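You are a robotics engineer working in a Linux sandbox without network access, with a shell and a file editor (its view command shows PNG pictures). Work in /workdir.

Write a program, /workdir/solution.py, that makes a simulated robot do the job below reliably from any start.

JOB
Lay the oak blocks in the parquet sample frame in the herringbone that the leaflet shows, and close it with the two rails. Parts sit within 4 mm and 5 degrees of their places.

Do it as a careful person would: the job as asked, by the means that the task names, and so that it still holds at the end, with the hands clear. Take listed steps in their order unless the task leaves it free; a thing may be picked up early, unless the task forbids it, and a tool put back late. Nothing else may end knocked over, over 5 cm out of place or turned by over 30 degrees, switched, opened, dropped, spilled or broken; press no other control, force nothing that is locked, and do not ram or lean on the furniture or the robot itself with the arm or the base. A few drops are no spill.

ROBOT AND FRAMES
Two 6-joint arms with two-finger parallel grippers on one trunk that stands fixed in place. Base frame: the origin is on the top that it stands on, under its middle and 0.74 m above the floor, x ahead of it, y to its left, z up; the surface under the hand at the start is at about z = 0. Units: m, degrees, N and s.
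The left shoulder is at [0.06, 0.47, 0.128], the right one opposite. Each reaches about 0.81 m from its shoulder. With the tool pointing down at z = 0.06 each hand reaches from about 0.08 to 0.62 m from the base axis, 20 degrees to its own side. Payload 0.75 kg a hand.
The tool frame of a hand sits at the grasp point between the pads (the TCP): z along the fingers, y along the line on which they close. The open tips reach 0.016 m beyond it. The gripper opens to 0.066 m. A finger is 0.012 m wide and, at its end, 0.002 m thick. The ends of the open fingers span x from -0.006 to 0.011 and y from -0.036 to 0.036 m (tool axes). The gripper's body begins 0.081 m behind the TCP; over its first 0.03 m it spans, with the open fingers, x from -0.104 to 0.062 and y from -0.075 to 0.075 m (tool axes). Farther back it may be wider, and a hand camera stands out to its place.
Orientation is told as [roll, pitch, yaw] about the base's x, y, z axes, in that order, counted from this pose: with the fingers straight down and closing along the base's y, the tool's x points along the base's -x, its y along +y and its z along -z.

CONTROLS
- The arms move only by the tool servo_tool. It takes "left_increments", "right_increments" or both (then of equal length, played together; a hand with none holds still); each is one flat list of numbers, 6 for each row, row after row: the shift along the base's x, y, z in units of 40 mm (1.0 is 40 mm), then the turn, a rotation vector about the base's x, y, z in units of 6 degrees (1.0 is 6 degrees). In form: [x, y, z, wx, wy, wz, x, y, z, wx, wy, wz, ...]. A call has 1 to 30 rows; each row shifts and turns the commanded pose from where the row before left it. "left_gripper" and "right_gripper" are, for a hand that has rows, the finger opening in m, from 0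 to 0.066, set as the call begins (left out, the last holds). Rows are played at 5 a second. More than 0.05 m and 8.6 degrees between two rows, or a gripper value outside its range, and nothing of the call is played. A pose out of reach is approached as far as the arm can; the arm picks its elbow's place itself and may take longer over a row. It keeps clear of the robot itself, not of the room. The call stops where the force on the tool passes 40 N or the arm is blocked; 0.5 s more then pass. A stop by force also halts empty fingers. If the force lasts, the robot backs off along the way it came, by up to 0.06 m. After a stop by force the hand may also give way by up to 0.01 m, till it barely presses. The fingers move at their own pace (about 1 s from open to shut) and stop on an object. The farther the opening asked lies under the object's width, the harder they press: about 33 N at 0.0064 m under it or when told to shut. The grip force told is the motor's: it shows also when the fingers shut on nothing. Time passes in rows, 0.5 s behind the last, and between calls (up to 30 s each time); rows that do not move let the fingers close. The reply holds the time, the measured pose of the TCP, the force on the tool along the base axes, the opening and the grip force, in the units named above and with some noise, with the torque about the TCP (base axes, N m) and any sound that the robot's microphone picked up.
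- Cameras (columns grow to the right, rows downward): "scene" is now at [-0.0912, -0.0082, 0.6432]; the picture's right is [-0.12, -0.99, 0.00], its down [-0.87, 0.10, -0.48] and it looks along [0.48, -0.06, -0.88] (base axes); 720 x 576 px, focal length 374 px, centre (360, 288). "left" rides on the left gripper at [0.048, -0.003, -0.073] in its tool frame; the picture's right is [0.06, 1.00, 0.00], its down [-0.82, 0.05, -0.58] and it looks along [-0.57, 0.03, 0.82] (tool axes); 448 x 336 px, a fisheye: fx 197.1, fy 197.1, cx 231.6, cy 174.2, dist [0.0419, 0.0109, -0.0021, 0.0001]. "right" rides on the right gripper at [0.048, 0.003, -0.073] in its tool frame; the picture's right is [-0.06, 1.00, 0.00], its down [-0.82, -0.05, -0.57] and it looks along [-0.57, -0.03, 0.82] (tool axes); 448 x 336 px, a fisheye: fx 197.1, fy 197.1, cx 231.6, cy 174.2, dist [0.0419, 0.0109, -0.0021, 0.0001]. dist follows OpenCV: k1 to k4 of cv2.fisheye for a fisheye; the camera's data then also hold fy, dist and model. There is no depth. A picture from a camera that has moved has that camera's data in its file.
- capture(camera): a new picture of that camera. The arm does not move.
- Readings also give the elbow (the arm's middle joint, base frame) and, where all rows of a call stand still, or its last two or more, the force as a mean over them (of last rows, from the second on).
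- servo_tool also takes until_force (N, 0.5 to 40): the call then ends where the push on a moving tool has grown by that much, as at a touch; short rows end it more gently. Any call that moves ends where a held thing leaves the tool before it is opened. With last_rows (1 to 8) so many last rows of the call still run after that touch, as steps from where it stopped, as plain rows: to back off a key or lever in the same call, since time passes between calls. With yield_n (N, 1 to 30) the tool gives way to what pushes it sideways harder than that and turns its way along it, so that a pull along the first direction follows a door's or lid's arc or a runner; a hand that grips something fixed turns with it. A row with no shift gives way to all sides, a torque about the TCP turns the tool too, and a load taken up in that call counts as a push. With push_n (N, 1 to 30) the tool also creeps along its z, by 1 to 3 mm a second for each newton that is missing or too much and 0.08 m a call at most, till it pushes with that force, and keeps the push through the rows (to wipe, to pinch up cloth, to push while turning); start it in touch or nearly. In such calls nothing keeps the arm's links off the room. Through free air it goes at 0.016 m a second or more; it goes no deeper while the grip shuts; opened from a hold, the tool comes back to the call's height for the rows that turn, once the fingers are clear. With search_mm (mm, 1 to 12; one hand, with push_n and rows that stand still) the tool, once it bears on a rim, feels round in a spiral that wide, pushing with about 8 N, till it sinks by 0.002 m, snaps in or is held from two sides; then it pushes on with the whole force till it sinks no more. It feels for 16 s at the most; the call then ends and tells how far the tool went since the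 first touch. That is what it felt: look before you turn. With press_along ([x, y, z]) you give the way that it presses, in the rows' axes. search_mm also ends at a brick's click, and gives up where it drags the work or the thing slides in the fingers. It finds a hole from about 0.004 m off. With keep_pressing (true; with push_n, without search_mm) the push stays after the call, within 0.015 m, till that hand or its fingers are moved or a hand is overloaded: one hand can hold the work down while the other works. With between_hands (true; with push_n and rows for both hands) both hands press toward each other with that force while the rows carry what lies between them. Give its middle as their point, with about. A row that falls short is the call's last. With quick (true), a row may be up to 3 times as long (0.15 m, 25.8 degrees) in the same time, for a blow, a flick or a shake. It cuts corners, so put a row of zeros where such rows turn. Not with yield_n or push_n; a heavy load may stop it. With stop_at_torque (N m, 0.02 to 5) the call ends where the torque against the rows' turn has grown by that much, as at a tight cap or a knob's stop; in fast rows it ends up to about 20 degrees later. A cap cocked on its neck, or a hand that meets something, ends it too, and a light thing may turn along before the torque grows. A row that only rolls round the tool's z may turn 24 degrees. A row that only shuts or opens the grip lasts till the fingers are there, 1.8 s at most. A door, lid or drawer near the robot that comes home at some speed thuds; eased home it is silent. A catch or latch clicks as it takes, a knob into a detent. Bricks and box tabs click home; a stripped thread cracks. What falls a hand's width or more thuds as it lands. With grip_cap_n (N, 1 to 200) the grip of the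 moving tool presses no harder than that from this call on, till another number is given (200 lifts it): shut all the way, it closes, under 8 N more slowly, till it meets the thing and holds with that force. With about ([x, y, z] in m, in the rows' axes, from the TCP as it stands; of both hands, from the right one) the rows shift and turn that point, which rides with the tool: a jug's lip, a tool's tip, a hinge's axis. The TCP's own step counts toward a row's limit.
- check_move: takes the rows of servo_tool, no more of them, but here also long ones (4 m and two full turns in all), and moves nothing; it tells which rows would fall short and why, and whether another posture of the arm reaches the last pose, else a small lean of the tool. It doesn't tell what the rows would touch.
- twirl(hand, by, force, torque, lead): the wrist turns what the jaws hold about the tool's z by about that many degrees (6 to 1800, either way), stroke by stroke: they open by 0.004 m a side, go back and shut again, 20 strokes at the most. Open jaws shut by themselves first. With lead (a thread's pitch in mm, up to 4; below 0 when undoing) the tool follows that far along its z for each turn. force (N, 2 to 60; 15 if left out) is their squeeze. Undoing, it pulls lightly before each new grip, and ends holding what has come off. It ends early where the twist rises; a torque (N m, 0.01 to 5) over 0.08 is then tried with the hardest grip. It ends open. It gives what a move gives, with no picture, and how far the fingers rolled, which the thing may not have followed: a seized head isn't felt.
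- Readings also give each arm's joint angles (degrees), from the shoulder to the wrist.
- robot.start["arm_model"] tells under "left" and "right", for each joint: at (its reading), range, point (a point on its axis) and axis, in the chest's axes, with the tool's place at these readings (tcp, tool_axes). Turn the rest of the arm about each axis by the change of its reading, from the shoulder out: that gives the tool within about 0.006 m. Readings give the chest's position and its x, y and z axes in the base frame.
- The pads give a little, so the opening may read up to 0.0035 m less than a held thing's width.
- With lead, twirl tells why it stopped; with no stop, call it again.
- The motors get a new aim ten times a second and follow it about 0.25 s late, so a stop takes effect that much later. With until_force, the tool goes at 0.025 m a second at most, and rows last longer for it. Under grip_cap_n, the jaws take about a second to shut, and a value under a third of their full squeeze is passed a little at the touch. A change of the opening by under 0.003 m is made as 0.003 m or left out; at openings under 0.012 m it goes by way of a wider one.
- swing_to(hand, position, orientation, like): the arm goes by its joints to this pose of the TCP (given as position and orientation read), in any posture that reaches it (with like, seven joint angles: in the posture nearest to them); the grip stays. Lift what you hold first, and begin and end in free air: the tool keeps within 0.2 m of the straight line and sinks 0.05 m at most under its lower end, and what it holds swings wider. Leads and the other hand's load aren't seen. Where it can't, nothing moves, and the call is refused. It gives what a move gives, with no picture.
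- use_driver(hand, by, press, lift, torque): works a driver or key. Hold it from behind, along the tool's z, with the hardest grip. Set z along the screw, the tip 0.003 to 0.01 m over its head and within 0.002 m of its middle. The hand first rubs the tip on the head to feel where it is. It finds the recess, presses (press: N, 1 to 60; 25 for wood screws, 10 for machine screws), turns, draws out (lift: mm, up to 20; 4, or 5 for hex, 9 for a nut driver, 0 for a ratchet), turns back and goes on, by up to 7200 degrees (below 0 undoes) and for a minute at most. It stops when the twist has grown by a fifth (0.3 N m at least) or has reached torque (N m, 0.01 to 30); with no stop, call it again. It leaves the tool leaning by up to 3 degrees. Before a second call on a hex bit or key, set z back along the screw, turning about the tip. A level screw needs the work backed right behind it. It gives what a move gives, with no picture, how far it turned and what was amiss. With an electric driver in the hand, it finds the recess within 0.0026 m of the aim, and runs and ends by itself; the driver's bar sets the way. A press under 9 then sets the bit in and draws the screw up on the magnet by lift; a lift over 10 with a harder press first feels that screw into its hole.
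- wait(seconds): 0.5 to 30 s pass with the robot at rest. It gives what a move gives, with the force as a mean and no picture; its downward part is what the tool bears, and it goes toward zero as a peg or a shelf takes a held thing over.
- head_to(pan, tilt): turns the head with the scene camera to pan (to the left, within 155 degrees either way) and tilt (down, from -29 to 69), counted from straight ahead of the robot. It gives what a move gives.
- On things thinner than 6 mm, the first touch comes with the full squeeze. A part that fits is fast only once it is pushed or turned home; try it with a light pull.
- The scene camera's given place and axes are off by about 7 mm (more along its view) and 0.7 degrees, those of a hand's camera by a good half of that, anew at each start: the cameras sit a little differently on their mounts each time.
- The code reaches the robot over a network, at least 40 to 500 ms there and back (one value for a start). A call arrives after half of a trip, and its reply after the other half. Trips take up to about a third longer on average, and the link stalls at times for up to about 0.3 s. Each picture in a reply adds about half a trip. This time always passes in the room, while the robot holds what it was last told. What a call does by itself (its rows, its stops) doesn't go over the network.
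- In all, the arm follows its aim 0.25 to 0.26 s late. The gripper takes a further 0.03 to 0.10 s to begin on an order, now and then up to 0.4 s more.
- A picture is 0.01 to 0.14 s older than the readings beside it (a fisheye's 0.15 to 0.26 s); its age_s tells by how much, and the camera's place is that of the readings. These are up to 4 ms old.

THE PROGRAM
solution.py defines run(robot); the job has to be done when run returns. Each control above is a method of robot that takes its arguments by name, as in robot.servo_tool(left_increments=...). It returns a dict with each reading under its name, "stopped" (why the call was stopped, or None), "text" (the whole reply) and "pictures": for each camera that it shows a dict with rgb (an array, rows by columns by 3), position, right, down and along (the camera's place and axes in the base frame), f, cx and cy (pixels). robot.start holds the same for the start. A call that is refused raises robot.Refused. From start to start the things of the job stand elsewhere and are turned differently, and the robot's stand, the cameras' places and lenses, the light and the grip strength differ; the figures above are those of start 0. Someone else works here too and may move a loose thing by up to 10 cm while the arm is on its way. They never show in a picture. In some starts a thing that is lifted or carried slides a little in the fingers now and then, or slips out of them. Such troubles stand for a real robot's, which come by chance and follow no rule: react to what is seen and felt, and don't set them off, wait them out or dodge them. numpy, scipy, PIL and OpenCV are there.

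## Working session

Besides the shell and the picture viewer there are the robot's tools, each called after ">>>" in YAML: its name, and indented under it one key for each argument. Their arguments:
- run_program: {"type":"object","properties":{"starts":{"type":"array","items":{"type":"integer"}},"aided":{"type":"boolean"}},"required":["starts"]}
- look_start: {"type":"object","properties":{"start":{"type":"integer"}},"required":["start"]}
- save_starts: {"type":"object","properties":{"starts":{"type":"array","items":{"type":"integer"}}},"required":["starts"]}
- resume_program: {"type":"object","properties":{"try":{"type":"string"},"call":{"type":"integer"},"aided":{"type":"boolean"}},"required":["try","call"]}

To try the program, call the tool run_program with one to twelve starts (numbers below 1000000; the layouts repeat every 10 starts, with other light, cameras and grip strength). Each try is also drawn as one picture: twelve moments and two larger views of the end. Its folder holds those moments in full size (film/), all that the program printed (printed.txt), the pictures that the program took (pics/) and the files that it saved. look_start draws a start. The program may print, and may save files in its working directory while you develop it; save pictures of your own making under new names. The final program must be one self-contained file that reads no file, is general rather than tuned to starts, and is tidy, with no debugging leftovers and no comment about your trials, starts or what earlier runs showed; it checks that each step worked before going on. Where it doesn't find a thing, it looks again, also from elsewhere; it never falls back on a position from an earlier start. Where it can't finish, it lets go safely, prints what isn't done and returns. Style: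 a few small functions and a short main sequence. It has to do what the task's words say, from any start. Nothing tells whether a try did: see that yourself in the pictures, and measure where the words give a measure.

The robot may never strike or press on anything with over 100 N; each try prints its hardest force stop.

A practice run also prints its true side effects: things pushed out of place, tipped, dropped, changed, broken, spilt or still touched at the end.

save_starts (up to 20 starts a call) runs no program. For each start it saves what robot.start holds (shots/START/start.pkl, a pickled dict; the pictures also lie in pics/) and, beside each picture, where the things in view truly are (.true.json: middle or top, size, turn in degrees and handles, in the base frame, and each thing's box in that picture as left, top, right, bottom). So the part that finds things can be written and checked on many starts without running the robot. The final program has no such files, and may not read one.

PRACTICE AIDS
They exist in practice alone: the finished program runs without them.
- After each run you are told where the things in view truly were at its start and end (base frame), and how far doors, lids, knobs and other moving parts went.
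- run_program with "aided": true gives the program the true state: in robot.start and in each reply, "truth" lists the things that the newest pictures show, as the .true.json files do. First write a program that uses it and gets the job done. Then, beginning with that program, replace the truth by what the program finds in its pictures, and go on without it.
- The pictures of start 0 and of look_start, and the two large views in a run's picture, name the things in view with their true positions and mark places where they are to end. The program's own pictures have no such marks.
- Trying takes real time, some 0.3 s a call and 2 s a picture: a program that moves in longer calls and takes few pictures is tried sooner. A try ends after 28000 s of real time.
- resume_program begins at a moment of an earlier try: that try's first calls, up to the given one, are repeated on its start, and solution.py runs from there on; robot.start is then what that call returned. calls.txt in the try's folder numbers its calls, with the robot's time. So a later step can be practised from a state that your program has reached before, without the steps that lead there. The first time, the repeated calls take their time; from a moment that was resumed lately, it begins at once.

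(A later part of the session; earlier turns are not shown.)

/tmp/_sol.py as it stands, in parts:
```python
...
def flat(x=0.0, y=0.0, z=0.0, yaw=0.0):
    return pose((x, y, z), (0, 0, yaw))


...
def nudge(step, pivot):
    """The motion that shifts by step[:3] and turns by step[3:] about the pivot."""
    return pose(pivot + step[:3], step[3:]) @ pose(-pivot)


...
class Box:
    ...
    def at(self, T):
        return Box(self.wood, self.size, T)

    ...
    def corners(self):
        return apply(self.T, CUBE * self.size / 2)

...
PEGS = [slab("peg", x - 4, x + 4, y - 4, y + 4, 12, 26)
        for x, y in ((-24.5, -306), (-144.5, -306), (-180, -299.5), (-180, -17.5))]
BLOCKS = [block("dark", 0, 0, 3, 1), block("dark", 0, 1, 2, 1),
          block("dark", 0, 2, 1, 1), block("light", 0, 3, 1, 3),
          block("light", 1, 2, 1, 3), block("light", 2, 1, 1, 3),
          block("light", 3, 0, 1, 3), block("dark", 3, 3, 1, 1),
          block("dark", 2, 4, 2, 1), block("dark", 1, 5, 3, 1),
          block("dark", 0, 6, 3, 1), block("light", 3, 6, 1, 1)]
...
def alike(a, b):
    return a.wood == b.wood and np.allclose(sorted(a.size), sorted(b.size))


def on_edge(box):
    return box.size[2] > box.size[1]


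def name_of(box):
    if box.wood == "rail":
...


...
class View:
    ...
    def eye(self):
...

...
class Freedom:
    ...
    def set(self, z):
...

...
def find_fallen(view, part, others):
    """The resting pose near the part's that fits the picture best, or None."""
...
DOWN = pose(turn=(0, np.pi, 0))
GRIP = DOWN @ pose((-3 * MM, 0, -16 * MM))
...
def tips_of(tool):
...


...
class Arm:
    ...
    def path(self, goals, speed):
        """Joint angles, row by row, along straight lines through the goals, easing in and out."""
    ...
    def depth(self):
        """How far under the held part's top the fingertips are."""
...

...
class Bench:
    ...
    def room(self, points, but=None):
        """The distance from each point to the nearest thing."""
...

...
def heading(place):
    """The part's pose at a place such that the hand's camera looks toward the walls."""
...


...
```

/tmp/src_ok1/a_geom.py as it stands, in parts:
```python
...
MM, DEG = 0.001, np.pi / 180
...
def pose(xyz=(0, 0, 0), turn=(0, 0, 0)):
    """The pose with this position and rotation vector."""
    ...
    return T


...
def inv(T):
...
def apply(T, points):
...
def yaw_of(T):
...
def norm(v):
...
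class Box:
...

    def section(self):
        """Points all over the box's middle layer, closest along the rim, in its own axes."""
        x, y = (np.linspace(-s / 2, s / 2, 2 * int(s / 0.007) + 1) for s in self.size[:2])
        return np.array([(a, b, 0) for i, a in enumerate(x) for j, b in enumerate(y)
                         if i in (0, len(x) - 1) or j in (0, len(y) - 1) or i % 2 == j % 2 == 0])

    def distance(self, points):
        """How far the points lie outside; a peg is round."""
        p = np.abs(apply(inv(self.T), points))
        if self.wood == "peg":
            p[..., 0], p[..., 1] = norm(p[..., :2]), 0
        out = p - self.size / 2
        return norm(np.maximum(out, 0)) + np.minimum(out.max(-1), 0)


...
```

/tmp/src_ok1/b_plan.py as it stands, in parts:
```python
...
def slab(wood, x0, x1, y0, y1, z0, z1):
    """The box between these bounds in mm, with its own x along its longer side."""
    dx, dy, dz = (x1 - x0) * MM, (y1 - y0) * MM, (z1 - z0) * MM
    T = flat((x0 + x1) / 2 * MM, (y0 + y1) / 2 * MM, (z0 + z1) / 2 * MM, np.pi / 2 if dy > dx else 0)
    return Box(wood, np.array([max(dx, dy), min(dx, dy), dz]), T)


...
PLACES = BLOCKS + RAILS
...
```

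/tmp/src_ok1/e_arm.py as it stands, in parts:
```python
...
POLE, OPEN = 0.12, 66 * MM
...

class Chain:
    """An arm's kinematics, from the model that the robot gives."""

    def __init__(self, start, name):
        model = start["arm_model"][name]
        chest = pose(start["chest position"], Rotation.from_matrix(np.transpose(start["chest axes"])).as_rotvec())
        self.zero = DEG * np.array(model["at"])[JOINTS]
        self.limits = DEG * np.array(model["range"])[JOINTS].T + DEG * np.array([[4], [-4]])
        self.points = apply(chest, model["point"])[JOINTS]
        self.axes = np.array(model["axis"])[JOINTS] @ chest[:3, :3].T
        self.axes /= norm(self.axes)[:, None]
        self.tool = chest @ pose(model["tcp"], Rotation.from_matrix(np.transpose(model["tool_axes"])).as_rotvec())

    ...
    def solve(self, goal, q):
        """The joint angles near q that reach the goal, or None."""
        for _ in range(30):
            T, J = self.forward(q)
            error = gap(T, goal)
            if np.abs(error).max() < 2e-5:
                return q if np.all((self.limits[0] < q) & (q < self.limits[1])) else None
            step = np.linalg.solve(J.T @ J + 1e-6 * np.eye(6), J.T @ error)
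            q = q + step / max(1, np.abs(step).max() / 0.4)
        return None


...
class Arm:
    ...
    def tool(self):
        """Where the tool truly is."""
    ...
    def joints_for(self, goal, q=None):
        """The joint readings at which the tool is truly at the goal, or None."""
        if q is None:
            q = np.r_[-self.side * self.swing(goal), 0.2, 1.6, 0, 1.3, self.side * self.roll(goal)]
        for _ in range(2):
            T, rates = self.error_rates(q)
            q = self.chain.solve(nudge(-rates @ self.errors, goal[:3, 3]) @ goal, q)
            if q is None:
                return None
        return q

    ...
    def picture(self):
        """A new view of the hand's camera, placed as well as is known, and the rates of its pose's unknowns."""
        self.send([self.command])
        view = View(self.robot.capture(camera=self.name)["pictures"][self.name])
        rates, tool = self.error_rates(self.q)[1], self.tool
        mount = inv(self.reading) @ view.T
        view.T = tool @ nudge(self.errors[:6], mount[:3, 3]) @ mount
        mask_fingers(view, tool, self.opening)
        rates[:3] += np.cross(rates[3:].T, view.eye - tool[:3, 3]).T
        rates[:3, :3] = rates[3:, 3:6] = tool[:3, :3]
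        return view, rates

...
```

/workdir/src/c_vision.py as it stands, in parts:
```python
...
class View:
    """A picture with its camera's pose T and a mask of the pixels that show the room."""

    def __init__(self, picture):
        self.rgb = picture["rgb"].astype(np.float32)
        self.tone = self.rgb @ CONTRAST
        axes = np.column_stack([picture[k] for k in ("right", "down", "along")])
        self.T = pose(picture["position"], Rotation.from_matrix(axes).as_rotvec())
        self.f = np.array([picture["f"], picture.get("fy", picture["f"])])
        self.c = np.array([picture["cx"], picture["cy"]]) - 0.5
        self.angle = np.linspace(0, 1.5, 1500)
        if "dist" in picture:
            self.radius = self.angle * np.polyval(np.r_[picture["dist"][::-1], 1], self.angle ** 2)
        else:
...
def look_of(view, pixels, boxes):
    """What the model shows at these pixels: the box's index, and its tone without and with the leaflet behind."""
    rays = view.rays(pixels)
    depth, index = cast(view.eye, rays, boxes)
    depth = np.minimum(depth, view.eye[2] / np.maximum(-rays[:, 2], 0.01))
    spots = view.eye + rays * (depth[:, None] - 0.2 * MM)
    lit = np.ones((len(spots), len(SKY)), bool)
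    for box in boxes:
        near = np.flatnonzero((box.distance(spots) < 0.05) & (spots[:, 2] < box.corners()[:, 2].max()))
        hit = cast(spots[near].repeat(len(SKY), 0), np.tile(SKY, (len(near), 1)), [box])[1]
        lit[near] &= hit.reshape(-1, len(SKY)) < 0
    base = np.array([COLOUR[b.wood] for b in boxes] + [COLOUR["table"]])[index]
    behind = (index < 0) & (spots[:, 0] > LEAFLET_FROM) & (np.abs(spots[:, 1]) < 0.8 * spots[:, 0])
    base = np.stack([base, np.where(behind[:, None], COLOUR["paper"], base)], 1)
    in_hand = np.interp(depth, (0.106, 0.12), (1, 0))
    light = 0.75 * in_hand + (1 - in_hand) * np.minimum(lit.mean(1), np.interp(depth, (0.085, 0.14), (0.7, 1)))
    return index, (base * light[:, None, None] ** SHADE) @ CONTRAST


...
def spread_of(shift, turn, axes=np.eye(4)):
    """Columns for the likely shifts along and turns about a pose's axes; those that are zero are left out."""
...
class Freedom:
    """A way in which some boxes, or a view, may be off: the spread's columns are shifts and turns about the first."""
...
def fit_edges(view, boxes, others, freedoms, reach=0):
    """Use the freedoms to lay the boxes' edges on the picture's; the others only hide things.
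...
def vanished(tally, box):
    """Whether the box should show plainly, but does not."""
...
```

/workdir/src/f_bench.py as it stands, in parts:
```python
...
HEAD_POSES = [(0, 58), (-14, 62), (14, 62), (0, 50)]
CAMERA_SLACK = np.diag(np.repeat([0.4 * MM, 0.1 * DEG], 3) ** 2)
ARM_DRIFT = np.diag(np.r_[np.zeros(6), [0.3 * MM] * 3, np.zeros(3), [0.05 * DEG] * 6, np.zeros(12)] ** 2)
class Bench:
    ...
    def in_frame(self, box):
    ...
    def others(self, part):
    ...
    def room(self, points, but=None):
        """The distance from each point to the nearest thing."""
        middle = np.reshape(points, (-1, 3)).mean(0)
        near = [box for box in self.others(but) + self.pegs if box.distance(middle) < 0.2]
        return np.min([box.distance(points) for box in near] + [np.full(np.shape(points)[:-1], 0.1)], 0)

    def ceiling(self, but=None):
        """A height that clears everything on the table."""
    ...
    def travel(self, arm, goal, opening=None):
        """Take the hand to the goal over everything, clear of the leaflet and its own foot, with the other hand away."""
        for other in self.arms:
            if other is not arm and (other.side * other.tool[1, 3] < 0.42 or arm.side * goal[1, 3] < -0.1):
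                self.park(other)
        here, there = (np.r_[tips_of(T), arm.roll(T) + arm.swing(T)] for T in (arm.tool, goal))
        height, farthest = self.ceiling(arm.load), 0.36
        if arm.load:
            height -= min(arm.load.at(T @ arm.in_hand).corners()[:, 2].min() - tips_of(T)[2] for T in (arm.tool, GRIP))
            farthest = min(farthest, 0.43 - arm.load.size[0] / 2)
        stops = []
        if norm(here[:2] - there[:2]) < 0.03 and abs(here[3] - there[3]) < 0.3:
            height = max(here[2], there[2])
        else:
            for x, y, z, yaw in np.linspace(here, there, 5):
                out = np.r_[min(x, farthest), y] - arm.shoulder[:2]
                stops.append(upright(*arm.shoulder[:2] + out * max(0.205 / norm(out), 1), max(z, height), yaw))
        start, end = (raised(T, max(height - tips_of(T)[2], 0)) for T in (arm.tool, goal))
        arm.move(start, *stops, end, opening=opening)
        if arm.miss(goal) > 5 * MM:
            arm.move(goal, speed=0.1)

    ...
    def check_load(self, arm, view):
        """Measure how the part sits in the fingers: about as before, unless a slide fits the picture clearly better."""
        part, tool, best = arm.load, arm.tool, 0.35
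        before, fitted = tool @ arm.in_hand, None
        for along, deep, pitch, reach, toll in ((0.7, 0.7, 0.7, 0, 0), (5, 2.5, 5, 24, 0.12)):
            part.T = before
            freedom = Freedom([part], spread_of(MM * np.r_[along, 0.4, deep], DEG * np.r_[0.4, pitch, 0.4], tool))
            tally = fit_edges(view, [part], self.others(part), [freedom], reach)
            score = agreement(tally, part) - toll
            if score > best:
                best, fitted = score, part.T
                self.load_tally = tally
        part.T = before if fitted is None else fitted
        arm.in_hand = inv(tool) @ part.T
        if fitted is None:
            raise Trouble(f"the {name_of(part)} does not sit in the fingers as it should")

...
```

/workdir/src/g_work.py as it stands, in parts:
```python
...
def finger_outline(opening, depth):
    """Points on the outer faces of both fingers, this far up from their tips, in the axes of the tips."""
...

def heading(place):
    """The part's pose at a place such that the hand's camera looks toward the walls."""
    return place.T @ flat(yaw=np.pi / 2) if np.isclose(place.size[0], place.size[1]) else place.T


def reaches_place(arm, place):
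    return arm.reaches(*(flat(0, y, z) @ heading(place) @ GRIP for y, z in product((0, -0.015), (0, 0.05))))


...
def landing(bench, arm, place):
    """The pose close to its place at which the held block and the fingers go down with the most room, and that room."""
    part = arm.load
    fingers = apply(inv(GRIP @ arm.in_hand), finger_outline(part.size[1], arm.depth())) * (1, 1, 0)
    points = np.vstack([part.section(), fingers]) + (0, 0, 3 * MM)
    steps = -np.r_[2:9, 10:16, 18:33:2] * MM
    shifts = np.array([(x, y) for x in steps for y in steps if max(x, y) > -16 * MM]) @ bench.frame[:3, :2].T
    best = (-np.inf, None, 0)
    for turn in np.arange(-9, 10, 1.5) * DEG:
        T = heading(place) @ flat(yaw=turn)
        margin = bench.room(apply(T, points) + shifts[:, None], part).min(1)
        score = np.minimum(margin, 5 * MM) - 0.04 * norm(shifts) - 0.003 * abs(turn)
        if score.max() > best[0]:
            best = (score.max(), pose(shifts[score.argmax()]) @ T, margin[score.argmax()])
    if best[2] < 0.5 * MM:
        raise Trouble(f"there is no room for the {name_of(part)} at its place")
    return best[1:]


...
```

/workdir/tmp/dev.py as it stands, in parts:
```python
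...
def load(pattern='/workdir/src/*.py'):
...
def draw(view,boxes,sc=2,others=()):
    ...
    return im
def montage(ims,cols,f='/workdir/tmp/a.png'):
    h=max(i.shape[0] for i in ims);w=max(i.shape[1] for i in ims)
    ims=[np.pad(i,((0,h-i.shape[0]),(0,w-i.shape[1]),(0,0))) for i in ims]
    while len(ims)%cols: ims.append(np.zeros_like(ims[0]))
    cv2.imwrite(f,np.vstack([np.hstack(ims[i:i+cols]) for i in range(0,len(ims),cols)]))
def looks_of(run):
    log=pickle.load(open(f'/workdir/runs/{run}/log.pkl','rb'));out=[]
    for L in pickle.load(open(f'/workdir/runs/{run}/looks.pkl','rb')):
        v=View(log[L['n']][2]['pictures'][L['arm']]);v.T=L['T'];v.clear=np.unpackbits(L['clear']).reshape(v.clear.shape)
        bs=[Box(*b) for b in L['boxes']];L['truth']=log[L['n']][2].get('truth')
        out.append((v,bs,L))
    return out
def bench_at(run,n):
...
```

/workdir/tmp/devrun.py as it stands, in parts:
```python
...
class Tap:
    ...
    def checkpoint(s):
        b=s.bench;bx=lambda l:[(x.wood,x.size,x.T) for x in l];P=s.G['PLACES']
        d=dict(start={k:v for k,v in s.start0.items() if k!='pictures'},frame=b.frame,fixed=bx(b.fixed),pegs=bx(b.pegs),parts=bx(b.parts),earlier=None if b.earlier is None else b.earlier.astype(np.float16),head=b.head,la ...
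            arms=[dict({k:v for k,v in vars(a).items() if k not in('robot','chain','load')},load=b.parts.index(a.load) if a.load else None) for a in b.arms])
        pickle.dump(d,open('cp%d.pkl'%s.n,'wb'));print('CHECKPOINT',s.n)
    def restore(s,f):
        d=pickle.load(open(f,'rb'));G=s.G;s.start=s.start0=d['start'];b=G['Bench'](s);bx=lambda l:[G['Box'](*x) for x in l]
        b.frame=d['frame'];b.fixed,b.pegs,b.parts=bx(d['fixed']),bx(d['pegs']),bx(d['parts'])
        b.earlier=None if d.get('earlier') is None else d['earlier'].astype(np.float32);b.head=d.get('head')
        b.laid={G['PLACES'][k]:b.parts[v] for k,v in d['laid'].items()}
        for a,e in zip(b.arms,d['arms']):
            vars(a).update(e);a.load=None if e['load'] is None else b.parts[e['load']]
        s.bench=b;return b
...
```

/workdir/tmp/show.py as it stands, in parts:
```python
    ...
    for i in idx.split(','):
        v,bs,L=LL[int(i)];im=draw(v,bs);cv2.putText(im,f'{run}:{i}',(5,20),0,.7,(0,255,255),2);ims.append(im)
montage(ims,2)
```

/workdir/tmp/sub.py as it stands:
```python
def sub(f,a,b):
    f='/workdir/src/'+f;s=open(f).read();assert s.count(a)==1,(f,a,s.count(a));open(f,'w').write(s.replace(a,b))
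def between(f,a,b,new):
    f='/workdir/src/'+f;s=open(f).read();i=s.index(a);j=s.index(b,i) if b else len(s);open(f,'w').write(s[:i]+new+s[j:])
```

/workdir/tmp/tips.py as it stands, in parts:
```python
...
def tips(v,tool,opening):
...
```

```bash
cd /workdir; cp -r src /tmp/src_ok2; cat > /tmp/p1.py <<'E'
import sys;sys.path.insert(0,'/workdir/tmp')
from sub import *
between('a_geom.py','    def section(self):','    def distance','''    def section(self):
        """Points all over the box's middle layer, in its own axes."""
        x, y = (np.linspace(-s / 2, s / 2, int(s / 0.004) + 1) for s in self.size[:2])
        return np.array(list(product(x, y, [0])))

''')
sub('g_work.py',"    fingers = apply(inv(GRIP @ arm.in_hand), finger_outline(part.size[1], arm.depth())) * (1, 1, 0)\n",
 "    fingers = finger_outline(part.size[1], arm.depth()) + tips_of(inv(arm.in_hand)) * (1, 0, 0)\n")
sub('g_work.py',"np.r_[2:9, 10:16, 18:33:2]","np.r_[2:16, 16:33:2]")
sub('f_bench.py','''        middle = np.reshape(points, (-1, 3)).mean(0)
        near = [box for box in self.others(but) + self.pegs if box.distance(middle) < 0.2]
        return np.min([box.distance(points) for box in near] + [np.full(np.shape(points)[:-1], 0.1)], 0)
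''','''        middle = np.reshape(points, (-1, 3)).mean(0)
        extent = norm(points - middle).max() + 0.03
        near = [box for box in self.others(but) + self.pegs if box.distance(middle) < extent]
        return np.min([box.distance(points) for box in near] + [np.full(np.shape(points)[:-1], 0.03)], 0)
''')
E
python /tmp/p1.py
python - <<'E'
s=open('/workdir/tmp/devrun.py').read()
s=s.replace("head=b.head,laid","head=b.head,head_error=b.head_error,laid").replace("b.head=d.get('head')","b.head=d.get('head');b.head_error=d.get('head_error',np.eye(4))")
open('/workdir/tmp/devrun.py','w').write(s)
E
cat > /tmp/t7.py <<'E'
import sys,time;sys.path.insert(0,'/workdir/tmp')
from dev import *
LL=looks_of('024_start11');import glob
b=bench_at('024_start11',int(sorted(glob.glob('/workdir/runs/024_start11/cp*'))[0].split('cp')[-1][:-4]))
done=set()
for v,bs,L in LL:
    if L['load'] is None: continue
    p=bs[L['load']]
    for k,kind in enumerate(BLOCKS):
        pl=b.in_frame(kind)
        if alike(kind,p) and norm((pl.centre-p.centre)[:2])<.005 and k not in done:
            done.add(k);b.parts=bs[3:];a=b.arms[1];a.load=p
            a.in_hand=pose(MM*np.r_[1,1.2,(16.2 if k==11 else 12)])@DOWN;t=time.time()
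            T,m=landing(b,a,pl);print(k,name_of(p),(inv(b.frame)@T)[:3,3]*1e3-kind.centre*1e3,round((yaw_of(inv(b.frame)@T)/DEG+45)%90-45,1),round(m*1e3,1),round(time.time()-t,2))
E
python /tmp/t7.py
```

```text
0 long dark block [ -6. -12.   0.] 0.0 5.7 1.58
1 short dark block [ -6. -11.   0.] 0.0 5.0 0.74
2 square dark block [-12.  -6.   0.] 0.0 5.8 0.39
3 long light block [-12.  -6.   0.] 0.0 5.2 1.54
4 long light block [-12.  -6.   0.] 0.0 5.6 1.67
5 long light block [-12.  -6.   0.] 0.0 5.7 2.28
6 long light block [-12. -28.   0.] 0.0 5.3 2.13
7 square dark block [-12.  -6.   0.] 0.0 5.2 0.45
8 short dark block [ -6. -13.   0.] 0.0 5.7 1.16
9 long dark block [ -6. -12.   0.] 0.0 5.5 3.01
10 long dark block [ -6. -11.   0.] 6.0 3.6 2.92
11 square light block [-4. -6.  0.] -1.5 0.9 0.6
```

```bash
cd /workdir; cat >> /tmp/t7.py <<'E'
            if k==11:
                for q in b.parts:
                    if norm(q.centre-pl.centre)<.1: print(name_of(q),apply(inv(b.frame),q.corners()).min(0)*1e3,apply(inv(b.frame),q.corners()).max(0)*1e3)
                fingers = finger_outline(p.size[1], a.depth()) + tips_of(inv(a.in_hand)) * (1, 0, 0);print(a.depth(),fingers*1e3,yaw_of(heading(pl))/DEG,yaw_of(pl.T)/DEG)
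                for dx in range(4,10):
                    print(dx,[ '%.1f/%.1f'%tuple(b.room(apply(pose(b.frame[:3,:2]@[-dx*MM,-dy*MM])@heading(pl),pts+(0,0,.003)),p).min()*1e3 for pts in (p.section(),fingers)) for dy in range(2,9)])
E
python /tmp/t7.py | tail -22
```

```text
6 long light block [-12. -28.   0.] 0.0 5.3 2.36
7 square dark block [-12.  -6.   0.] 0.0 5.2 0.45
8 short dark block [ -6. -13.   0.] 0.0 5.7 1.17
9 long dark block [ -6. -12.   0.] 0.0 5.5 3.11
10 long dark block [ -6. -11.   0.] 6.0 3.6 3.13
11 square light block [-4. -6.  0.] -1.5 0.9 0.63
square light block [-167.5 -291.9   49.2] [-125.4 -249.6   70.1]
long dark block [-125.8 -292.5   12. ] [  -0.1 -250.5   32. ]
long dark block [-167.1 -250.5   12. ] [ -41.4 -208.6   32. ]
short dark block [-166.7 -208.6   12. ] [ -83.1 -167.    32. ]
0.009800000000000001 [[-10.   25.7   0. ]
 [-10.  -25.7   0. ]
 [ -2.   25.7   0. ]
 [ -2.  -25.7   0. ]
 [  6.   25.7   0. ]
 [  6.  -25.7   0. ]] 179.4443575133577 89.44435751335769
4 ['2.0/-2.9', '3.0/-1.9', '3.3/-0.9', '3.3/0.1', '3.3/0.7', '3.3/0.1', '2.3/-0.3']
5 ['2.0/-2.9', '3.0/-1.9', '4.0/-0.9', '4.3/0.1', '4.3/0.8', '3.4/0.2', '2.4/-0.2']
6 ['2.0/-2.9', '3.0/-1.9', '4.0/-0.9', '3.7/0.1', '3.4/0.1', '3.2/-0.6', '2.2/-1.0']
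7 ['2.0/-2.9', '3.0/-1.9', '3.2/-0.9', '2.8/0.1', '2.5/-0.4', '2.3/-1.0', '2.2/-1.0']
8 ['2.0/-2.9', '3.0/-1.9', '2.4/-0.9', '1.9/0.1', '1.5/-0.7', '1.3/-1.0', '1.3/-1.0']
9 ['2.0/-2.9', '2.3/-1.9', '1.6/-0.9', '1.0/0.1', '0.6/-0.8', '0.3/-1.0', '0.3/-1.0']
```

```bash
cd /workdir; python - <<'E'
import sys;sys.path.insert(0,'/workdir/tmp')
from dev import *
print([(k,round(yaw_of(heading(b))/DEG)) for k,b in enumerate(PLACES)])
from sub import *
sub('b_plan.py',"np.pi / 2 if dy > dx else 0)","np.pi / 2 if dy > dx - MM else 0)")
sub('b_plan.py','with its own x along its longer side."""','with its own x along its longer side, or along y if it is square."""')
between('g_work.py','def heading(place):','def reaches_place','')
s=open('/workdir/src/g_work.py').read().replace('heading(place)','place.T');open('/workdir/src/g_work.py','w').write(s)
E
sed -i 's/heading(pl)/pl.T/g' /tmp/t7.py; grep -n "heading" src/* tmp/*.py | head; python /tmp/t7.py | tail -32
```

```text
[(0, 0), (1, 0), (2, 90), (3, 90), (4, 90), (5, 90), (6, 90), (7, 90), (8, 0), (9, 0), (10, 0), (11, 180), (12, 0), (13, 90)]
0 long dark block [ -6. -12.   0.] 0.0 5.7 1.77
1 short dark block [ -6. -11.   0.] 0.0 5.0 0.92
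2 square dark block [-12.  -6.   0.] 0.0 5.8 0.49
3 long light block [-12.  -6.   0.] 0.0 5.2 1.82
4 long light block [-12.  -6.   0.] 0.0 5.6 1.91
5 long light block [-12.  -6.   0.] 0.0 5.7 2.76
6 long light block [-12. -28.   0.] 0.0 5.3 2.3
7 square dark block [-12.  -6.   0.] 0.0 5.2 0.41
8 short dark block [ -6. -13.   0.] 0.0 5.7 1.08
9 long dark block [ -6. -12.   0.] 0.0 5.5 2.85
10 long dark block [ -6. -11.   0.] 6.0 3.6 2.65
11 square light block [-8. -3.  0.] 0.0 2.4 0.68
square light block [-167.5 -291.9   49.2] [-125.4 -249.6   70.1]
long dark block [-125.8 -292.5   12. ] [  -0.1 -250.5   32. ]
long dark block [-167.1 -250.5   12. ] [ -41.4 -208.6   32. ]
short dark block [-166.7 -208.6   12. ] [ -83.1 -167.    32. ]
0.009800000000000001 [[-10.   25.7   0. ]
 [-10.  -25.7   0. ]
 [ -2.   25.7   0. ]
 [ -2.  -25.7   0. ]
 [  6.   25.7   0. ]
 [  6.  -25.7   0. ]] 89.44435751335769 89.44435751335769
4 ['2.0/-1.6', '3.0/-1.6', '3.3/-1.6', '3.3/-1.6', '3.3/-1.6', '3.3/-1.6', '2.3/-1.6']
5 ['2.0/-0.6', '3.0/-0.6', '4.0/-0.6', '4.3/-0.6', '4.3/-0.6', '3.4/-0.6', '2.4/-0.6']
6 ['2.0/0.4', '3.0/0.4', '4.0/0.4', '3.7/0.4', '3.4/0.4', '3.2/0.4', '2.2/0.4']
7 ['2.0/1.4', '3.0/1.4', '3.2/1.4', '2.8/1.4', '2.5/1.4', '2.3/1.4', '2.2/1.4']
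8 ['2.0/2.4', '3.0/2.4', '2.4/2.4', '1.9/2.4', '1.5/2.4', '1.3/2.4', '1.3/2.4']
9 ['2.0/3.4', '2.3/3.4', '1.6/3.4', '1.0/3.4', '0.6/3.4', '0.3/3.4', '0.3/3.4']
```

```bash
cd /workdir; cat tmp/t_vanish.py tmp/t_load.py; sed -n '/CHECKPOINT 679/,$p' runs/030_start122/dev.txt | cut -c1-230 | head -30; sed -n '/CHECKPOINT 723/,$p' runs/030_start18/dev.txt | cut -c1-230 | head
```

```text
import sys;sys.path.insert(0,'/workdir/tmp')
from dev import *
P,A=[],[]
def count(v,bs,b,free=True):
    T=[x.T for x in bs];tl=fit_edges(v,bs,[],[Freedom([b],sliding(.4*MM,.2*DEG))])
    for x,t in zip(bs,T): x.T=t
    return tl
for run in sys.argv[1:]:
  for i,(v,bs,L) in enumerate(looks_of(run)):
    if L['part'] is None or bs[L['part']].centre[2]<.015: continue
    pl=[p.at(L['frame']@p.T) for p in BLOCKS];there=[next((b for b in bs if alike(b,p) and misfit(b,p)<.003),None) for p in pl]
    n=next((k for k,t in enumerate(there) if t is None),12)
    if n==0 or not any(bs[L['part']] is t for t in there): continue
    tl=count(v,bs,there[0])
    for k in range(n): P.append((run,i,k,*tl[there[k]].ravel()))
    if n<12: A.append((run,i,n,*count(v,bs+[pl[n]],pl[n])[pl[n]].ravel()))
pickle.dump((P,A),open('/tmp/van.pkl','wb'))
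import sys;sys.path.insert(0,'/workdir/tmp')
from dev import *
import types
for run in sys.argv[1:]:
  for i,(v,bs,L) in enumerate(looks_of(run)):
    if L['load'] is None: continue
    p=bs[L['load']];T0=p.T;line=''
    hand=T0@DOWN
    for slide,pitch in ((0,0),(4,0),(-7,0),(0,6)):
        a=types.SimpleNamespace(load=p,tool=hand,in_hand=inv(hand)@T0@pose((slide*MM,0,0),(0,pitch*DEG,0)))
        b=types.SimpleNamespace(others=lambda q:[x for x in bs if x is not q])
        try: Bench.check_load(b,a,v);g=gap(np.eye(4),inv(T0)@p.T);line+=' | %5.1f %5.1f %5.1f'%(g[0]*1e3,g[2]*1e3,g[4]/DEG)+(' '+str(b.load_tally[p].ravel()) if (slide,pitch)==(0,0) else '')
        except Trouble: line+=' | trouble'
    print(run,i,name_of(p).ljust(18),line)
CHECKPOINT 679
685 look91 l  sup 0.97/200 corr [-0.2  0.3 -0.8 -0.  -0.1 -0. ] long light block 98/98+29/29 est-true [-0.9  2.4  0.  -0.5] 0.1s
691 look92 l  sup 0.93/67 corr [ 0.1  0.1  0.2  0.   0.  -0. ] load 91/93+23/26 [ 2.2  0.6 11.5  0.1 -9.2 -0.3] est-true [-0.3  2.8  0.2  0.2] tilt 10 0.1s
695 look93 l  sup 0.98/86 corr [-0.3 -0.4  0.8 -0.1  0.   0.1] load 82/90+38/38 [  2.3   0.   11.4   0.8 -29.   -1.5] est-true [-0.8  0.6  0.3 -0.5] tilt 20 0.1s
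Trying again: the left arm does not reach far enough.
CHECKPOINT 700
Trying again: the left arm does not reach far enough.
CHECKPOINT 701
Trying again: the left arm does not reach far enough.
CHECKPOINT 702
Trying again: the left arm does not reach far enough.
CHECKPOINT 703
Trying again: the left arm does not reach far enough.
CHECKPOINT 704
Trying again: the left arm does not reach far enough.
CHECKPOINT 705
Trying again: the left arm does not reach far enough.
CHECKPOINT 706
Trying again: the left arm does not reach far enough.
CHECKPOINT 707
Trying again: the left arm does not reach far enough.
CHECKPOINT 708
Trying again: the left arm does not reach far enough.
CHECKPOINT 709
Trying again: the left arm does not reach far enough.
CHECKPOINT 710
Trying again: the left arm does not reach far enough.
CHECKPOINT 711
Trying again: the left arm does not reach far enough.
CHECKPOINT 712
CHECKPOINT 723
730 look105 r  sup 0.94/727 corr [ 0.5  0.4 -0.4  0.  -0.1 -0. ] short rail 127/127+18/18 TILT 13 est-true [ 1.4 -0.4  1.1 -0.6] 1.4s
733 look106 r  sup 0.87/737 corr [ 0.1 -0.1 -0.4 -0.   0.   0. ] long dark block 64/68+20/20 est-true [ 0.3  0.1  0.  -0. ] TRUE-PLACE [-1.  -0.4  0.   0. ] 0.3s
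736 look107 r  sup 0.96/578 corr [-0.3 -0.1  0.   0.  -0.   0. ] square light block 27/27+33/36 est-true [-0.1  0.1  0.  -0.3] TRUE-PLACE [-0.6 -0.4  0.   0. ] 0.2s
739 look108 r  sup 0.93/592 corr [-0.1  0.4  0.2 -0.1 -0.  -0. ] short rail 117/117+6/6 TILT 5 est-true [ 1.4  2.4 -2.4 -0.2] 0.4s
```

```bash
cd /workdir; cat > /tmp/p2.py <<'E'
import sys;sys.path.insert(0,'/workdir/tmp')
from sub import *
# --- held shading
sub('c_vision.py','''    """A picture with its camera's pose T and a mask of the pixels that show the room."""

    def __init__(self, picture):
        self.rgb = picture["rgb"].astype(np.float32)
''','''    """A picture with its camera's pose T, a mask of the pixels that show the room, and the part in that hand."""

    def __init__(self, picture, held=None):
        self.rgb, self.held = picture["rgb"].astype(np.float32), held
''')
sub('c_vision.py','''    in_hand = np.interp(depth, (0.106, 0.12), (1, 0))
''','''    in_hand = np.interp(depth, (0.106, 0.12), (1, 0)) * np.array([box is view.held for box in boxes] + [False])[index]
''')
sub('e_arm.py','''["pictures"][self.name])''','''["pictures"][self.name], self.load)''')
# --- limits only in reaches
sub('e_arm.py','''DEG * np.array([[4], [-4]])''','''DEG * np.array([[8], [-8]])''')
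sub('e_arm.py','''                return q if np.all((self.limits[0] < q) & (q < self.limits[1])) else None
''','''                return q
''')
sub('e_arm.py','''            if q is None:
                return False
            wrist =''','''            if q is None or np.any(q < self.chain.limits[0]) or np.any(q > self.chain.limits[1]):
                return False
            wrist =''')
# --- room
sub('f_bench.py','''norm(points - middle).max() + 0.03''','''norm(points - middle).max() + 0.05''')
sub('f_bench.py','''[:-1], 0.03)], 0)''','''[:-1], 0.05)], 0)''')
sub('f_bench.py','''"""The distance from each point to the nearest thing."""''','''"""The distance from each point to the nearest thing, up to 5 cm."""''')
# --- pivots
between('f_bench.py','        for along, deep, pitch, reach, toll in','            tally = fit_edges(view, [part], self.others','''        for turn, spread, reach, toll in SLIDES:
            if best > 1 - toll:
                break
            part.T = nudge(np.r_[0, 0, 0, turn * DEG * tool[:3, 1]], tips_of(tool)) @ before
            shifts, turns = MM * np.r_[spread, 0.4, min(spread, 2.5)], DEG * np.r_[0.4, spread, 0.4]
            freedom = Freedom([part], spread_of(shifts, turns, tool))
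''')
sub('f_bench.py','''CAMERA_SLACK =''','''SLIDES = [(0, 0.7, 0, 0), (0, 5, 24, 0.12)] + [(turn, 5, 24, 0.22) for turn in (-20, 20, -40, 40)]
CAMERA_SLACK =''')
sub('f_bench.py','''        height, farthest = self.ceiling(arm.load), 0.36
''','''        height, farthest = self.ceiling(arm.load) + max(dip(arm.tool), dip(goal)), 0.36
''')
sub('e_arm.py','''class Chain:''','''def dip(tool):
    """How far the lower one of the open fingers hangs under the middle of their tips."""
    return abs(tool[2, 1]) * OPEN / 2


class Chain:''')
E
python /tmp/p2.py; sed -i 's/v=View(log\[L\[.n.\]\]\[2\]\[.pictures.\]\[L\[.arm.\]\]);v.T=L\[.T.\]/&/' tmp/dev.py
python - <<'E'
s=open('/workdir/tmp/dev.py').read()
s=s.replace("L['truth']=log[L['n']][2].get('truth')","L['truth']=log[L['n']][2].get('truth');v.held=None if L['load'] is None else bs[L['load']]")
open('/workdir/tmp/dev.py','w').write(s)
E
cat > /tmp/van2.py <<'E'
import sys;sys.path.insert(0,'/workdir/tmp')
from dev import *
P,A=pickle.load(open('/tmp/van.pkl','rb'))
def van(r): return vanished({0:np.array(r[3:]).reshape(2,2)},0)
print('present',len(P),'false',[r for r in P if van(r)])
print('absent',len(A),'caught',sum(van(r) for r in A))
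sc=sorted(P,key=lambda r:min((r[3]+5)/(r[4]+5),(r[5]+5)/(r[6]+5)))[:8];print(sc)
sc=sorted([r for r in P if r[4]+r[6]>50],key=lambda r:(r[3]+r[5])/(r[4]+r[6]))[:8];print(sc)
E
time python tmp/t_vanish.py 030_start18 030_start151 030_start133 030_start122 025_start14 024_start15; python /tmp/van2.py
```

```text
present 902 false []
absent 77 caught 62
[('024_start15', 94, 10, np.int64(53), np.int64(89), np.int64(27), np.int64(28)), ('024_start15', 93, 10, np.int64(22), np.int64(33), np.int64(16), np.int64(19)), ('030_start151', 20, 1, np.int64(32), np.int64(47), np.int64(38), np.int64(38)), ('024_start15', 65, 4, np.int64(19), np.int64(19), np.int64(8), np.int64(13)), ('024_start15', 65, 8, np.int64(44), np.int64(62), np.int64(35), np.int64(38)), ('030_start133', 115, 11, np.int64(1), np.int64(3), np.int64(1), np.int64(1)), ('024_start15', 76, 10, np.int64(51), np.int64(68), np.int64(32), np.int64(33)), ('024_start15', 71, 9, np.int64(52), np.int64(66), np.int64(31), np.int64(31))]
[('024_start15', 94, 10, np.int64(53), np.int64(89), np.int64(27), np.int64(28)), ('024_start15', 93, 10, np.int64(22), np.int64(33), np.int64(16), np.int64(19)), ('024_start15', 65, 8, np.int64(44), np.int64(62), np.int64(35), np.int64(38)), ('024_start15', 76, 10, np.int64(51), np.int64(68), np.int64(32), np.int64(33)), ('030_start151', 20, 1, np.int64(32), np.int64(47), np.int64(38), np.int64(38)), ('024_start15', 96, 10, np.int64(28), np.int64(36), np.int64(16), np.int64(16)), ('030_start122', 30, 0, np.int64(75), np.int64(89), np.int64(29), np.int64(33)), ('024_start15', 71, 9, np.int64(52), np.int64(66), np.int64(31), np.int64(31))]
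real	0m19.989s
user	0m18.198s
sys	0m1.759s
```

```bash
cd /workdir; cat > tmp/t_fallen.py <<'E'
import sys,time;sys.path.insert(0,'/workdir/tmp')
from dev import *
ims=[]
for run in sys.argv[1:]:
  for i,(v,bs,L) in enumerate(looks_of(run)):
    if not L['fallen']: continue
    p=bs[L['part']];p.size,p.T=L['P0'];others=[b for b in bs if b is not p];pegs=[q.at(L['frame']@q.T) for q in PEGS]
    tr=[t for t in L['truth'] if ('rail' in t['name'])==(p.wood=='rail') and (p.wood=='rail' or p.wood in t['name']) and abs(max(t['size'])-p.size[0])<.022]
    t=min(tr,key=lambda t:norm(np.array(t['centre'])-p.centre)) if tr else None
    TF=flat(.4045,.1575 if L['frame'][1,3]>.11 else .0575);c=apply(L['frame']@inv(TF),t['centre']) if t else np.zeros(3)
    g=norm((c-p.centre)[:2])*1e3;t0=time.time();f=find_fallen(v,p,others+pegs)
    s=f'{run} {i} {name_of(p)} guess off {g:.0f} true z {c[2]*1e3:.0f} tilt {t and t.get("tilt",0)} -> '
    if f: s+=f'err {(f.centre-c)*1e3} tilt {np.arccos(min(f.T[2,2],1))/DEG:.0f} edge {on_edge(f)}'
    else: s+='NONE'
    print(s,'%.1fs'%(time.time()-t0))
E
python tmp/t_fallen.py 030_start18 030_start151 030_start133 030_start122 030_start146 030_start169
```

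```text
030_start18 77 square light block guess off 0 true z 10 tilt 0 -> err [-0.8   0.9   0.65] tilt 7 edge False 0.7s
030_start18 83 square light block guess off 10 true z 18 tilt 26 -> err [-2.25  0.18  0.1 ] tilt 7 edge False 1.0s
030_start18 105 short rail guess off 1 true z 10 tilt 0 -> err [ 1.34 -0.6   1.13] tilt 13 edge False 1.6s
030_start151 23 square dark block guess off 23 true z 33 tilt 90 -> err [ 0.1  -0.15 -0.2 ] tilt 0 edge True 1.6s
030_start151 27 square dark block guess off 2 true z 10 tilt 0 -> err [-0.2   2.71  0.  ] tilt 0 edge False 0.3s
030_start151 30 square dark block guess off 11 true z 26 tilt 39 -> err [ 0.22  0.41 -0.74] tilt 40 edge False 2.1s
030_start151 87 square light block guess off 530 true z 20 tilt 20 -> NONE 0.2s
030_start151 88 square light block guess off 6 true z 20 tilt 20 -> err [-0.45 -0.76 -0.49] tilt 15 edge False 1.7s
030_start151 91 square light block guess off 1 true z 10 tilt 0 -> err [-0.82  0.1   0.  ] tilt 0 edge False 0.1s
030_start151 98 square light block guess off 2 true z 21 tilt 90 -> NONE 0.1s
030_start151 99 square light block guess off 29 true z 21 tilt 90 -> NONE 0.1s
030_start151 100 square light block guess off 2 true z 21 tilt 90 -> NONE 0.1s
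030_start151 101 square light block guess off 675 true z 21 tilt 90 -> NONE 0.1s
030_start151 102 square light block guess off 584 true z 21 tilt 90 -> NONE 0.1s
030_start151 103 square light block guess off 29 true z 21 tilt 90 -> NONE 0.1s
030_start151 104 square light block guess off 186 true z 21 tilt 90 -> err [ 73.97 187.67   5.22] tilt 33 edge False 4.4s
030_start151 106 square light block guess off 589 true z 21 tilt 90 -> NONE 0.2s
030_start151 107 square light block guess off 189 true z 21 tilt 90 -> err [ 73.96 189.03   4.66] tilt 41 edge False 4.4s
030_start151 109 square light block guess off 2 true z 21 tilt 90 -> NONE 0.2s
030_start151 110 square light block guess off 346 true z 21 tilt 90 -> NONE 0.2s
030_start151 111 square light block guess off 589 true z 21 tilt 90 -> NONE 0.2s
030_start151 112 square light block guess off 29 true z 21 tilt 90 -> NONE 0.2s
030_start151 113 square light block guess off 203 true z 21 tilt 90 -> err [ 60.58 186.01  27.85] tilt 10 edge True 3.2s
030_start151 115 square light block guess off 358 true z 21 tilt 90 -> NONE 0.2s
030_start151 116 square light block guess off 720 true z 21 tilt 90 -> NONE 0.1s
030_start151 117 square light block guess off 197 true z 21 tilt 90 -> err [ 72.32 185.79  17.49] tilt 38 edge True 2.8s
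030_start151 119 square light block guess off 690 true z 21 tilt 90 -> NONE 0.1s
030_start151 120 square light block guess off 612 true z 21 tilt 90 -> NONE 0.1s
030_start151 121 square light block guess off 720 true z 21 tilt 90 -> NONE 0.1s
030_start151 122 square light block guess off 203 true z 21 tilt 90 -> err [ 72.96 187.39  15.74] tilt 38 edge True 2.1s
030_start151 124 square light block guess off 664 true z 21 tilt 90 -> NONE 0.1s
030_start151 125 square light block guess off 729 true z 21 tilt 90 -> NONE 0.1s
030_start151 126 square light block guess off 2 true z 21 tilt 90 -> NONE 0.2s
030_start151 127 square light block guess off 195 true z 21 tilt 90 -> err [ 70.82 187.01  17.78] tilt 14 edge False 2.6s
030_start151 129 square light block guess off 729 true z 21 tilt 90 -> NONE 0.1s
030_start151 130 square light block guess off 581 true z 21 tilt 90 -> NONE 0.1s
030_start151 131 square light block guess off 443 true z 21 tilt 90 -> NONE 0.1s
030_start151 132 square light block guess off 200 true z 21 tilt 90 -> err [ 73.33 197.36  10.84] tilt 7 edge True 2.5s
030_start151 134 square light block guess off 677 true z 21 tilt 90 -> NONE 0.1s
030_start151 135 square light block guess off 589 true z 21 tilt 90 -> NONE 0.1s
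030_start151 136 square light block guess off 712 true z 21 tilt 90 -> NONE 0.1s
030_start151 137 square light block guess off 201 true z 21 tilt 90 -> err [ 72.7  186.97  16.52] tilt 36 edge True 3.1s
030_start151 140 square light block guess off 603 true z 21 tilt 90 -> NONE 0.2s
030_start151 141 square light block guess off 729 true z 21 tilt 90 -> NONE 0.2s
030_start151 142 square light block guess off 189 true z 21 tilt 90 -> err [ 75.82 190.3   -2.19] tilt 42 edge True 4.5s
030_start151 143 square light block guess off 207 true z 21 tilt 90 -> err [ 72.67 187.71  20.82] tilt 34 edge True 2.2s
030_start151 145 square light block guess off 200 true z 21 tilt 90 -> err [ 73.02 184.8   22.25] tilt 37 edge True 2.6s
030_start151 147 square light block guess off 197 true z 21 tilt 90 -> err [ 72.5  193.51  11.75] tilt 10 edge True 4.0s
030_start151 149 square light block guess off 668 true z 21 tilt 90 -> NONE 0.1s
030_start151 150 square light block guess off 198 true z 21 tilt 90 -> err [ 71.49 186.18  25.53] tilt 27 edge True 2.4s
030_start151 153 square light block guess off 603 true z 21 tilt 90 -> NONE 0.1s
030_start151 154 square light block guess off 2 true z 21 tilt 90 -> NONE 0.2s
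030_start151 155 square light block guess off 576 true z 21 tilt 90 -> NONE 0.1s
030_start151 156 square light block guess off 200 true z 21 tilt 90 -> err [ 62.23 186.2   13.39] tilt 8 edge True 2.5s
030_start151 158 square light block guess off 581 true z 21 tilt 90 -> NONE 0.1s
030_start151 159 square light block guess off 2 true z 21 tilt 90 -> NONE 0.2s
030_start151 160 square light block guess off 716 true z 21 tilt 90 -> NONE 0.2s
030_start151 161 square light block guess off 199 true z 21 tilt 90 -> err [ 73.35 197.48   9.61] tilt 7 edge True 3.8s
030_start151 164 square light block guess off 598 true z 21 tilt 90 -> NONE 0.1s
030_start151 165 square light block guess off 2 true z 21 tilt 90 -> NONE 0.1s
030_start151 166 square light block guess off 664 true z 21 tilt 90 -> NONE 0.1s
030_start151 167 square light block guess off 212 true z 21 tilt 90 -> err [ 73.86 190.62   6.59] tilt 43 edge True 2.4s
030_start151 169 square light block guess off 447 true z 21 tilt 90 -> NONE 0.1s
030_start151 170 square light block guess off 607 true z 21 tilt 90 -> NONE 0.1s
030_start151 171 square light block guess off 699 true z 21 tilt 90 -> NONE 0.1s
030_start151 172 square light block guess off 197 true z 21 tilt 90 -> err [ 70.99 187.56  18.2 ] tilt 13 edge False 2.8s
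030_start151 174 square light block guess off 594 true z 21 tilt 90 -> NONE 0.1s
030_start151 175 square light block guess off 620 true z 21 tilt 90 -> NONE 0.1s
030_start151 176 square light block guess off 2 true z 21 tilt 90 -> NONE 0.2s
030_start151 177 square light block guess off 214 true z 21 tilt 90 -> err [ 62.59 188.25  28.  ] tilt 7 edge True 1.3s
030_start151 179 square light block guess off 589 true z 21 tilt 90 -> NONE 0.1s
030_start151 180 square light block guess off 617 true z 21 tilt 90 -> NONE 0.2s
030_start151 181 square light block guess off 2 true z 21 tilt 90 -> NONE 0.2s
030_start151 182 square light block guess off 198 true z 21 tilt 90 -> err [ 59.64 184.82  29.43] tilt 10 edge True 3.0s
030_start151 184 square light block guess off 589 true z 21 tilt 90 -> NONE 0.2s
030_start151 185 square light block guess off 729 true z 21 tilt 90 -> NONE 0.2s
030_start151 186 square light block guess off 617 true z 21 tilt 90 -> NONE 0.2s
030_start151 187 square light block guess off 195 true z 21 tilt 90 -> err [ 71.17 187.17  16.42] tilt 14 edge False 4.3s
030_start151 189 square light block guess off 712 true z 21 tilt 90 -> NONE 0.1s
030_start151 190 square light block guess off 201 true z 21 tilt 90 -> err [ 73.78 185.72  21.87] tilt 34 edge True 2.2s
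030_start151 192 square light block guess off 205 true z 21 tilt 90 -> err [ 72.94 186.6   28.41] tilt 82 edge True 2.3s
030_start133 46 long light block guess off 40 true z 22 tilt 0 -> NONE 1.7s
030_start133 47 long light block guess off 33 true z 22 tilt 0 -> NONE 0.4s
030_start133 48 long light block guess off 34 true z 22 tilt 0 -> NONE 0.2s
030_start133 49 long light block guess off 6 true z 22 tilt 0 -> err [ 0.57 -0.37  0.  ] tilt 0 edge False 0.6s
030_start133 83 square light block guess off 1 true z 10 tilt 0 -> err [-0.37  0.68  0.  ] tilt 0 edge False 0.1s
030_start133 90 square light block guess off 1 true z 10 tilt 0 -> err [-0.29  0.22  0.  ] tilt 0 edge False 0.2s
030_start133 114 long rail guess off 0 true z 11 tilt 90 -> err [-0.36 -0.11  0.  ] tilt 0 edge True 0.4s
030_start122 17 short dark block guess off 18 true z 22 tilt 136 -> NONE 1.2s
030_start122 18 short dark block guess off 10 true z 22 tilt 136 -> err [ 0.02  0.12 -0.88] tilt 44 edge True 0.9s
030_start122 20 short dark block guess off 18 true z 22 tilt 136 -> NONE 1.8s
030_start122 21 short dark block guess off 452 true z 22 tilt 136 -> NONE 0.3s
030_start122 22 short dark block guess off 10 true z 22 tilt 136 -> err [ 0.23  0.15 -1.78] tilt 44 edge False 1.6s
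030_start122 24 short dark block guess off 18 true z 22 tilt 136 -> NONE 1.0s
030_start122 25 short dark block guess off 13 true z 22 tilt 136 -> err [-0.52  0.01 -0.53] tilt 45 edge False 1.1s
030_start122 26 long dark block guess off 81 true z 22 tilt 0 -> err [-19.7   83.41  25.73] tilt 15 edge False 1.6s
030_start122 27 long dark block guess off 94 true z 22 tilt 0 -> NONE 1.4s
030_start122 28 long dark block guess off 73 true z 22 tilt 0 -> NONE 1.1s
030_start122 29 long dark block guess off 1 true z 22 tilt 0 -> err [0.54 0.69 0.  ] tilt 0 edge False 1.2s
030_start122 32 short dark block guess off 1 true z 22 tilt 136 -> err [-0.66  0.44 -0.29] tilt 44 edge False 0.8s
030_start122 35 short dark block guess off 37 true z 22 tilt 136 -> err [-1.02  0.68  2.96] tilt 27 edge False 0.9s
030_start122 38 short dark block guess off 296 true z 22 tilt 136 -> err [ 206.49 -211.37  -12.  ] tilt 0 edge False 0.1s
030_start122 39 short dark block guess off 40 true z 22 tilt 136 -> err [-0.21  0.71  3.2 ] tilt 28 edge False 0.9s
030_start122 41 short dark block guess off 2 true z 22 tilt 136 -> err [-0.23  0.3  -0.49] tilt 45 edge False 0.9s
030_start122 43 short dark block guess off 1 true z 22 tilt 136 -> err [-0.35  0.38 -0.63] tilt 45 edge False 0.7s
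030_start122 44 long dark block guess off 0 true z 22 tilt 0 -> err [ 0.78 -0.28  0.  ] tilt 0 edge False 1.1s
030_start122 48 long dark block guess off 1 true z 22 tilt 0 -> err [0.14 0.48 1.71] tilt 1 edge False 1.1s
030_start122 49 short dark block guess off 1 true z 22 tilt 136 -> err [-0.61  0.66  0.1 ] tilt 43 edge False 0.8s
030_start122 54 short dark block guess off 1 true z 22 tilt 136 -> err [-0.83  0.52  0.66] tilt 45 edge True 0.8s
030_start122 57 short dark block guess off 580 true z 0 tilt None -> err [354.56 456.29  10.  ] tilt 0 edge False 0.1s
030_start122 70 long light block guess off 1 true z 10 tilt 0 -> err [-0.41 -1.27  3.06] tilt 3 edge False 0.5s
030_start122 73 long light block guess off 1 true z 10 tilt 0 -> err [-0.06 -0.38  0.  ] tilt 0 edge False 0.2s
030_start146 22 square dark block guess off 2 true z 10 tilt 0 -> err [0.64 2.06 0.  ] tilt 0 edge False 0.1s
030_start146 45 long light block guess off 37 true z 42 tilt 0 -> NONE 1.0s
030_start146 46 long light block guess off 25 true z 42 tilt 0 -> NONE 1.2s
030_start146 47 long light block guess off 3 true z 42 tilt 0 -> NONE 0.4s
030_start146 48 long light block guess off 5 true z 42 tilt 0 -> err [-0.22  0.54  0.58] tilt 1 edge False 0.5s
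030_start169 22 square dark block guess off 24 true z 42 tilt 0 -> err [ 1.24 -0.85  0.21] tilt 13 edge False 1.0s
030_start169 40 long light block guess off 12 true z 22 tilt 51 -> err [-0.98  0.07  0.52] tilt 51 edge False 1.1s
030_start169 43 long light block guess off 12 true z 22 tilt 51 -> err [-0.84  0.1   0.37] tilt 51 edge False 1.1s
030_start169 46 long light block guess off 12 true z 22 tilt 51 -> err [-0.9   0.11  0.44] tilt 51 edge False 1.1s
030_start169 48 long light block guess off 12 true z 22 tilt 51 -> err [-0.81  0.    1.82] tilt 38 edge True 1.2s
030_start169 52 long light block guess off 671 true z 0 tilt None -> err [ 389.68 -546.18   10.  ] tilt 0 edge False 0.2s
030_start169 83 long dark block guess off 3 true z 10 tilt 0 -> err [-0.72 -2.28 -0.  ] tilt 0 edge False 0.2s
030_start169 96 square light block guess off 511 true z 0 tilt None -> err [371.48 352.14  10.  ] tilt 0 edge False 0.2s
030_start169 99 square light block guess off 139 true z 0 tilt None -> err [138.62   0.53  10.  ] tilt 0 edge False 0.2s
```

```bash
cd /workdir; cat > /tmp/t8.py <<'E'
import sys,time;sys.path.insert(0,'/workdir/tmp')
from dev import *
ims=[]
for run,idx in (('030_start151',(104,113,98)),('030_start122',(26,)),('030_start146',(47,)),('030_start18',(105,))):
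  LL=looks_of(run)
  for i in idx:
    v,bs,L=LL[i];p=bs[L['part']];p.size,p.T=L['P0'];others=[b for b in bs if b is not p];pegs=[q.at(L['frame']@q.T) for q in PEGS]
    f=find_fallen(v,p,others+pegs) or p
    im=draw(v,[f],1.5,others) if 0 else draw(v,[f],2,others);cv2.putText(im,f'{run}:{i}',(5,20),0,.7,(0,255,255),2);ims.append(im[60:560,120:800])
montage(ims,3)
E
python /tmp/t8.py
```

```text
(no output)
```

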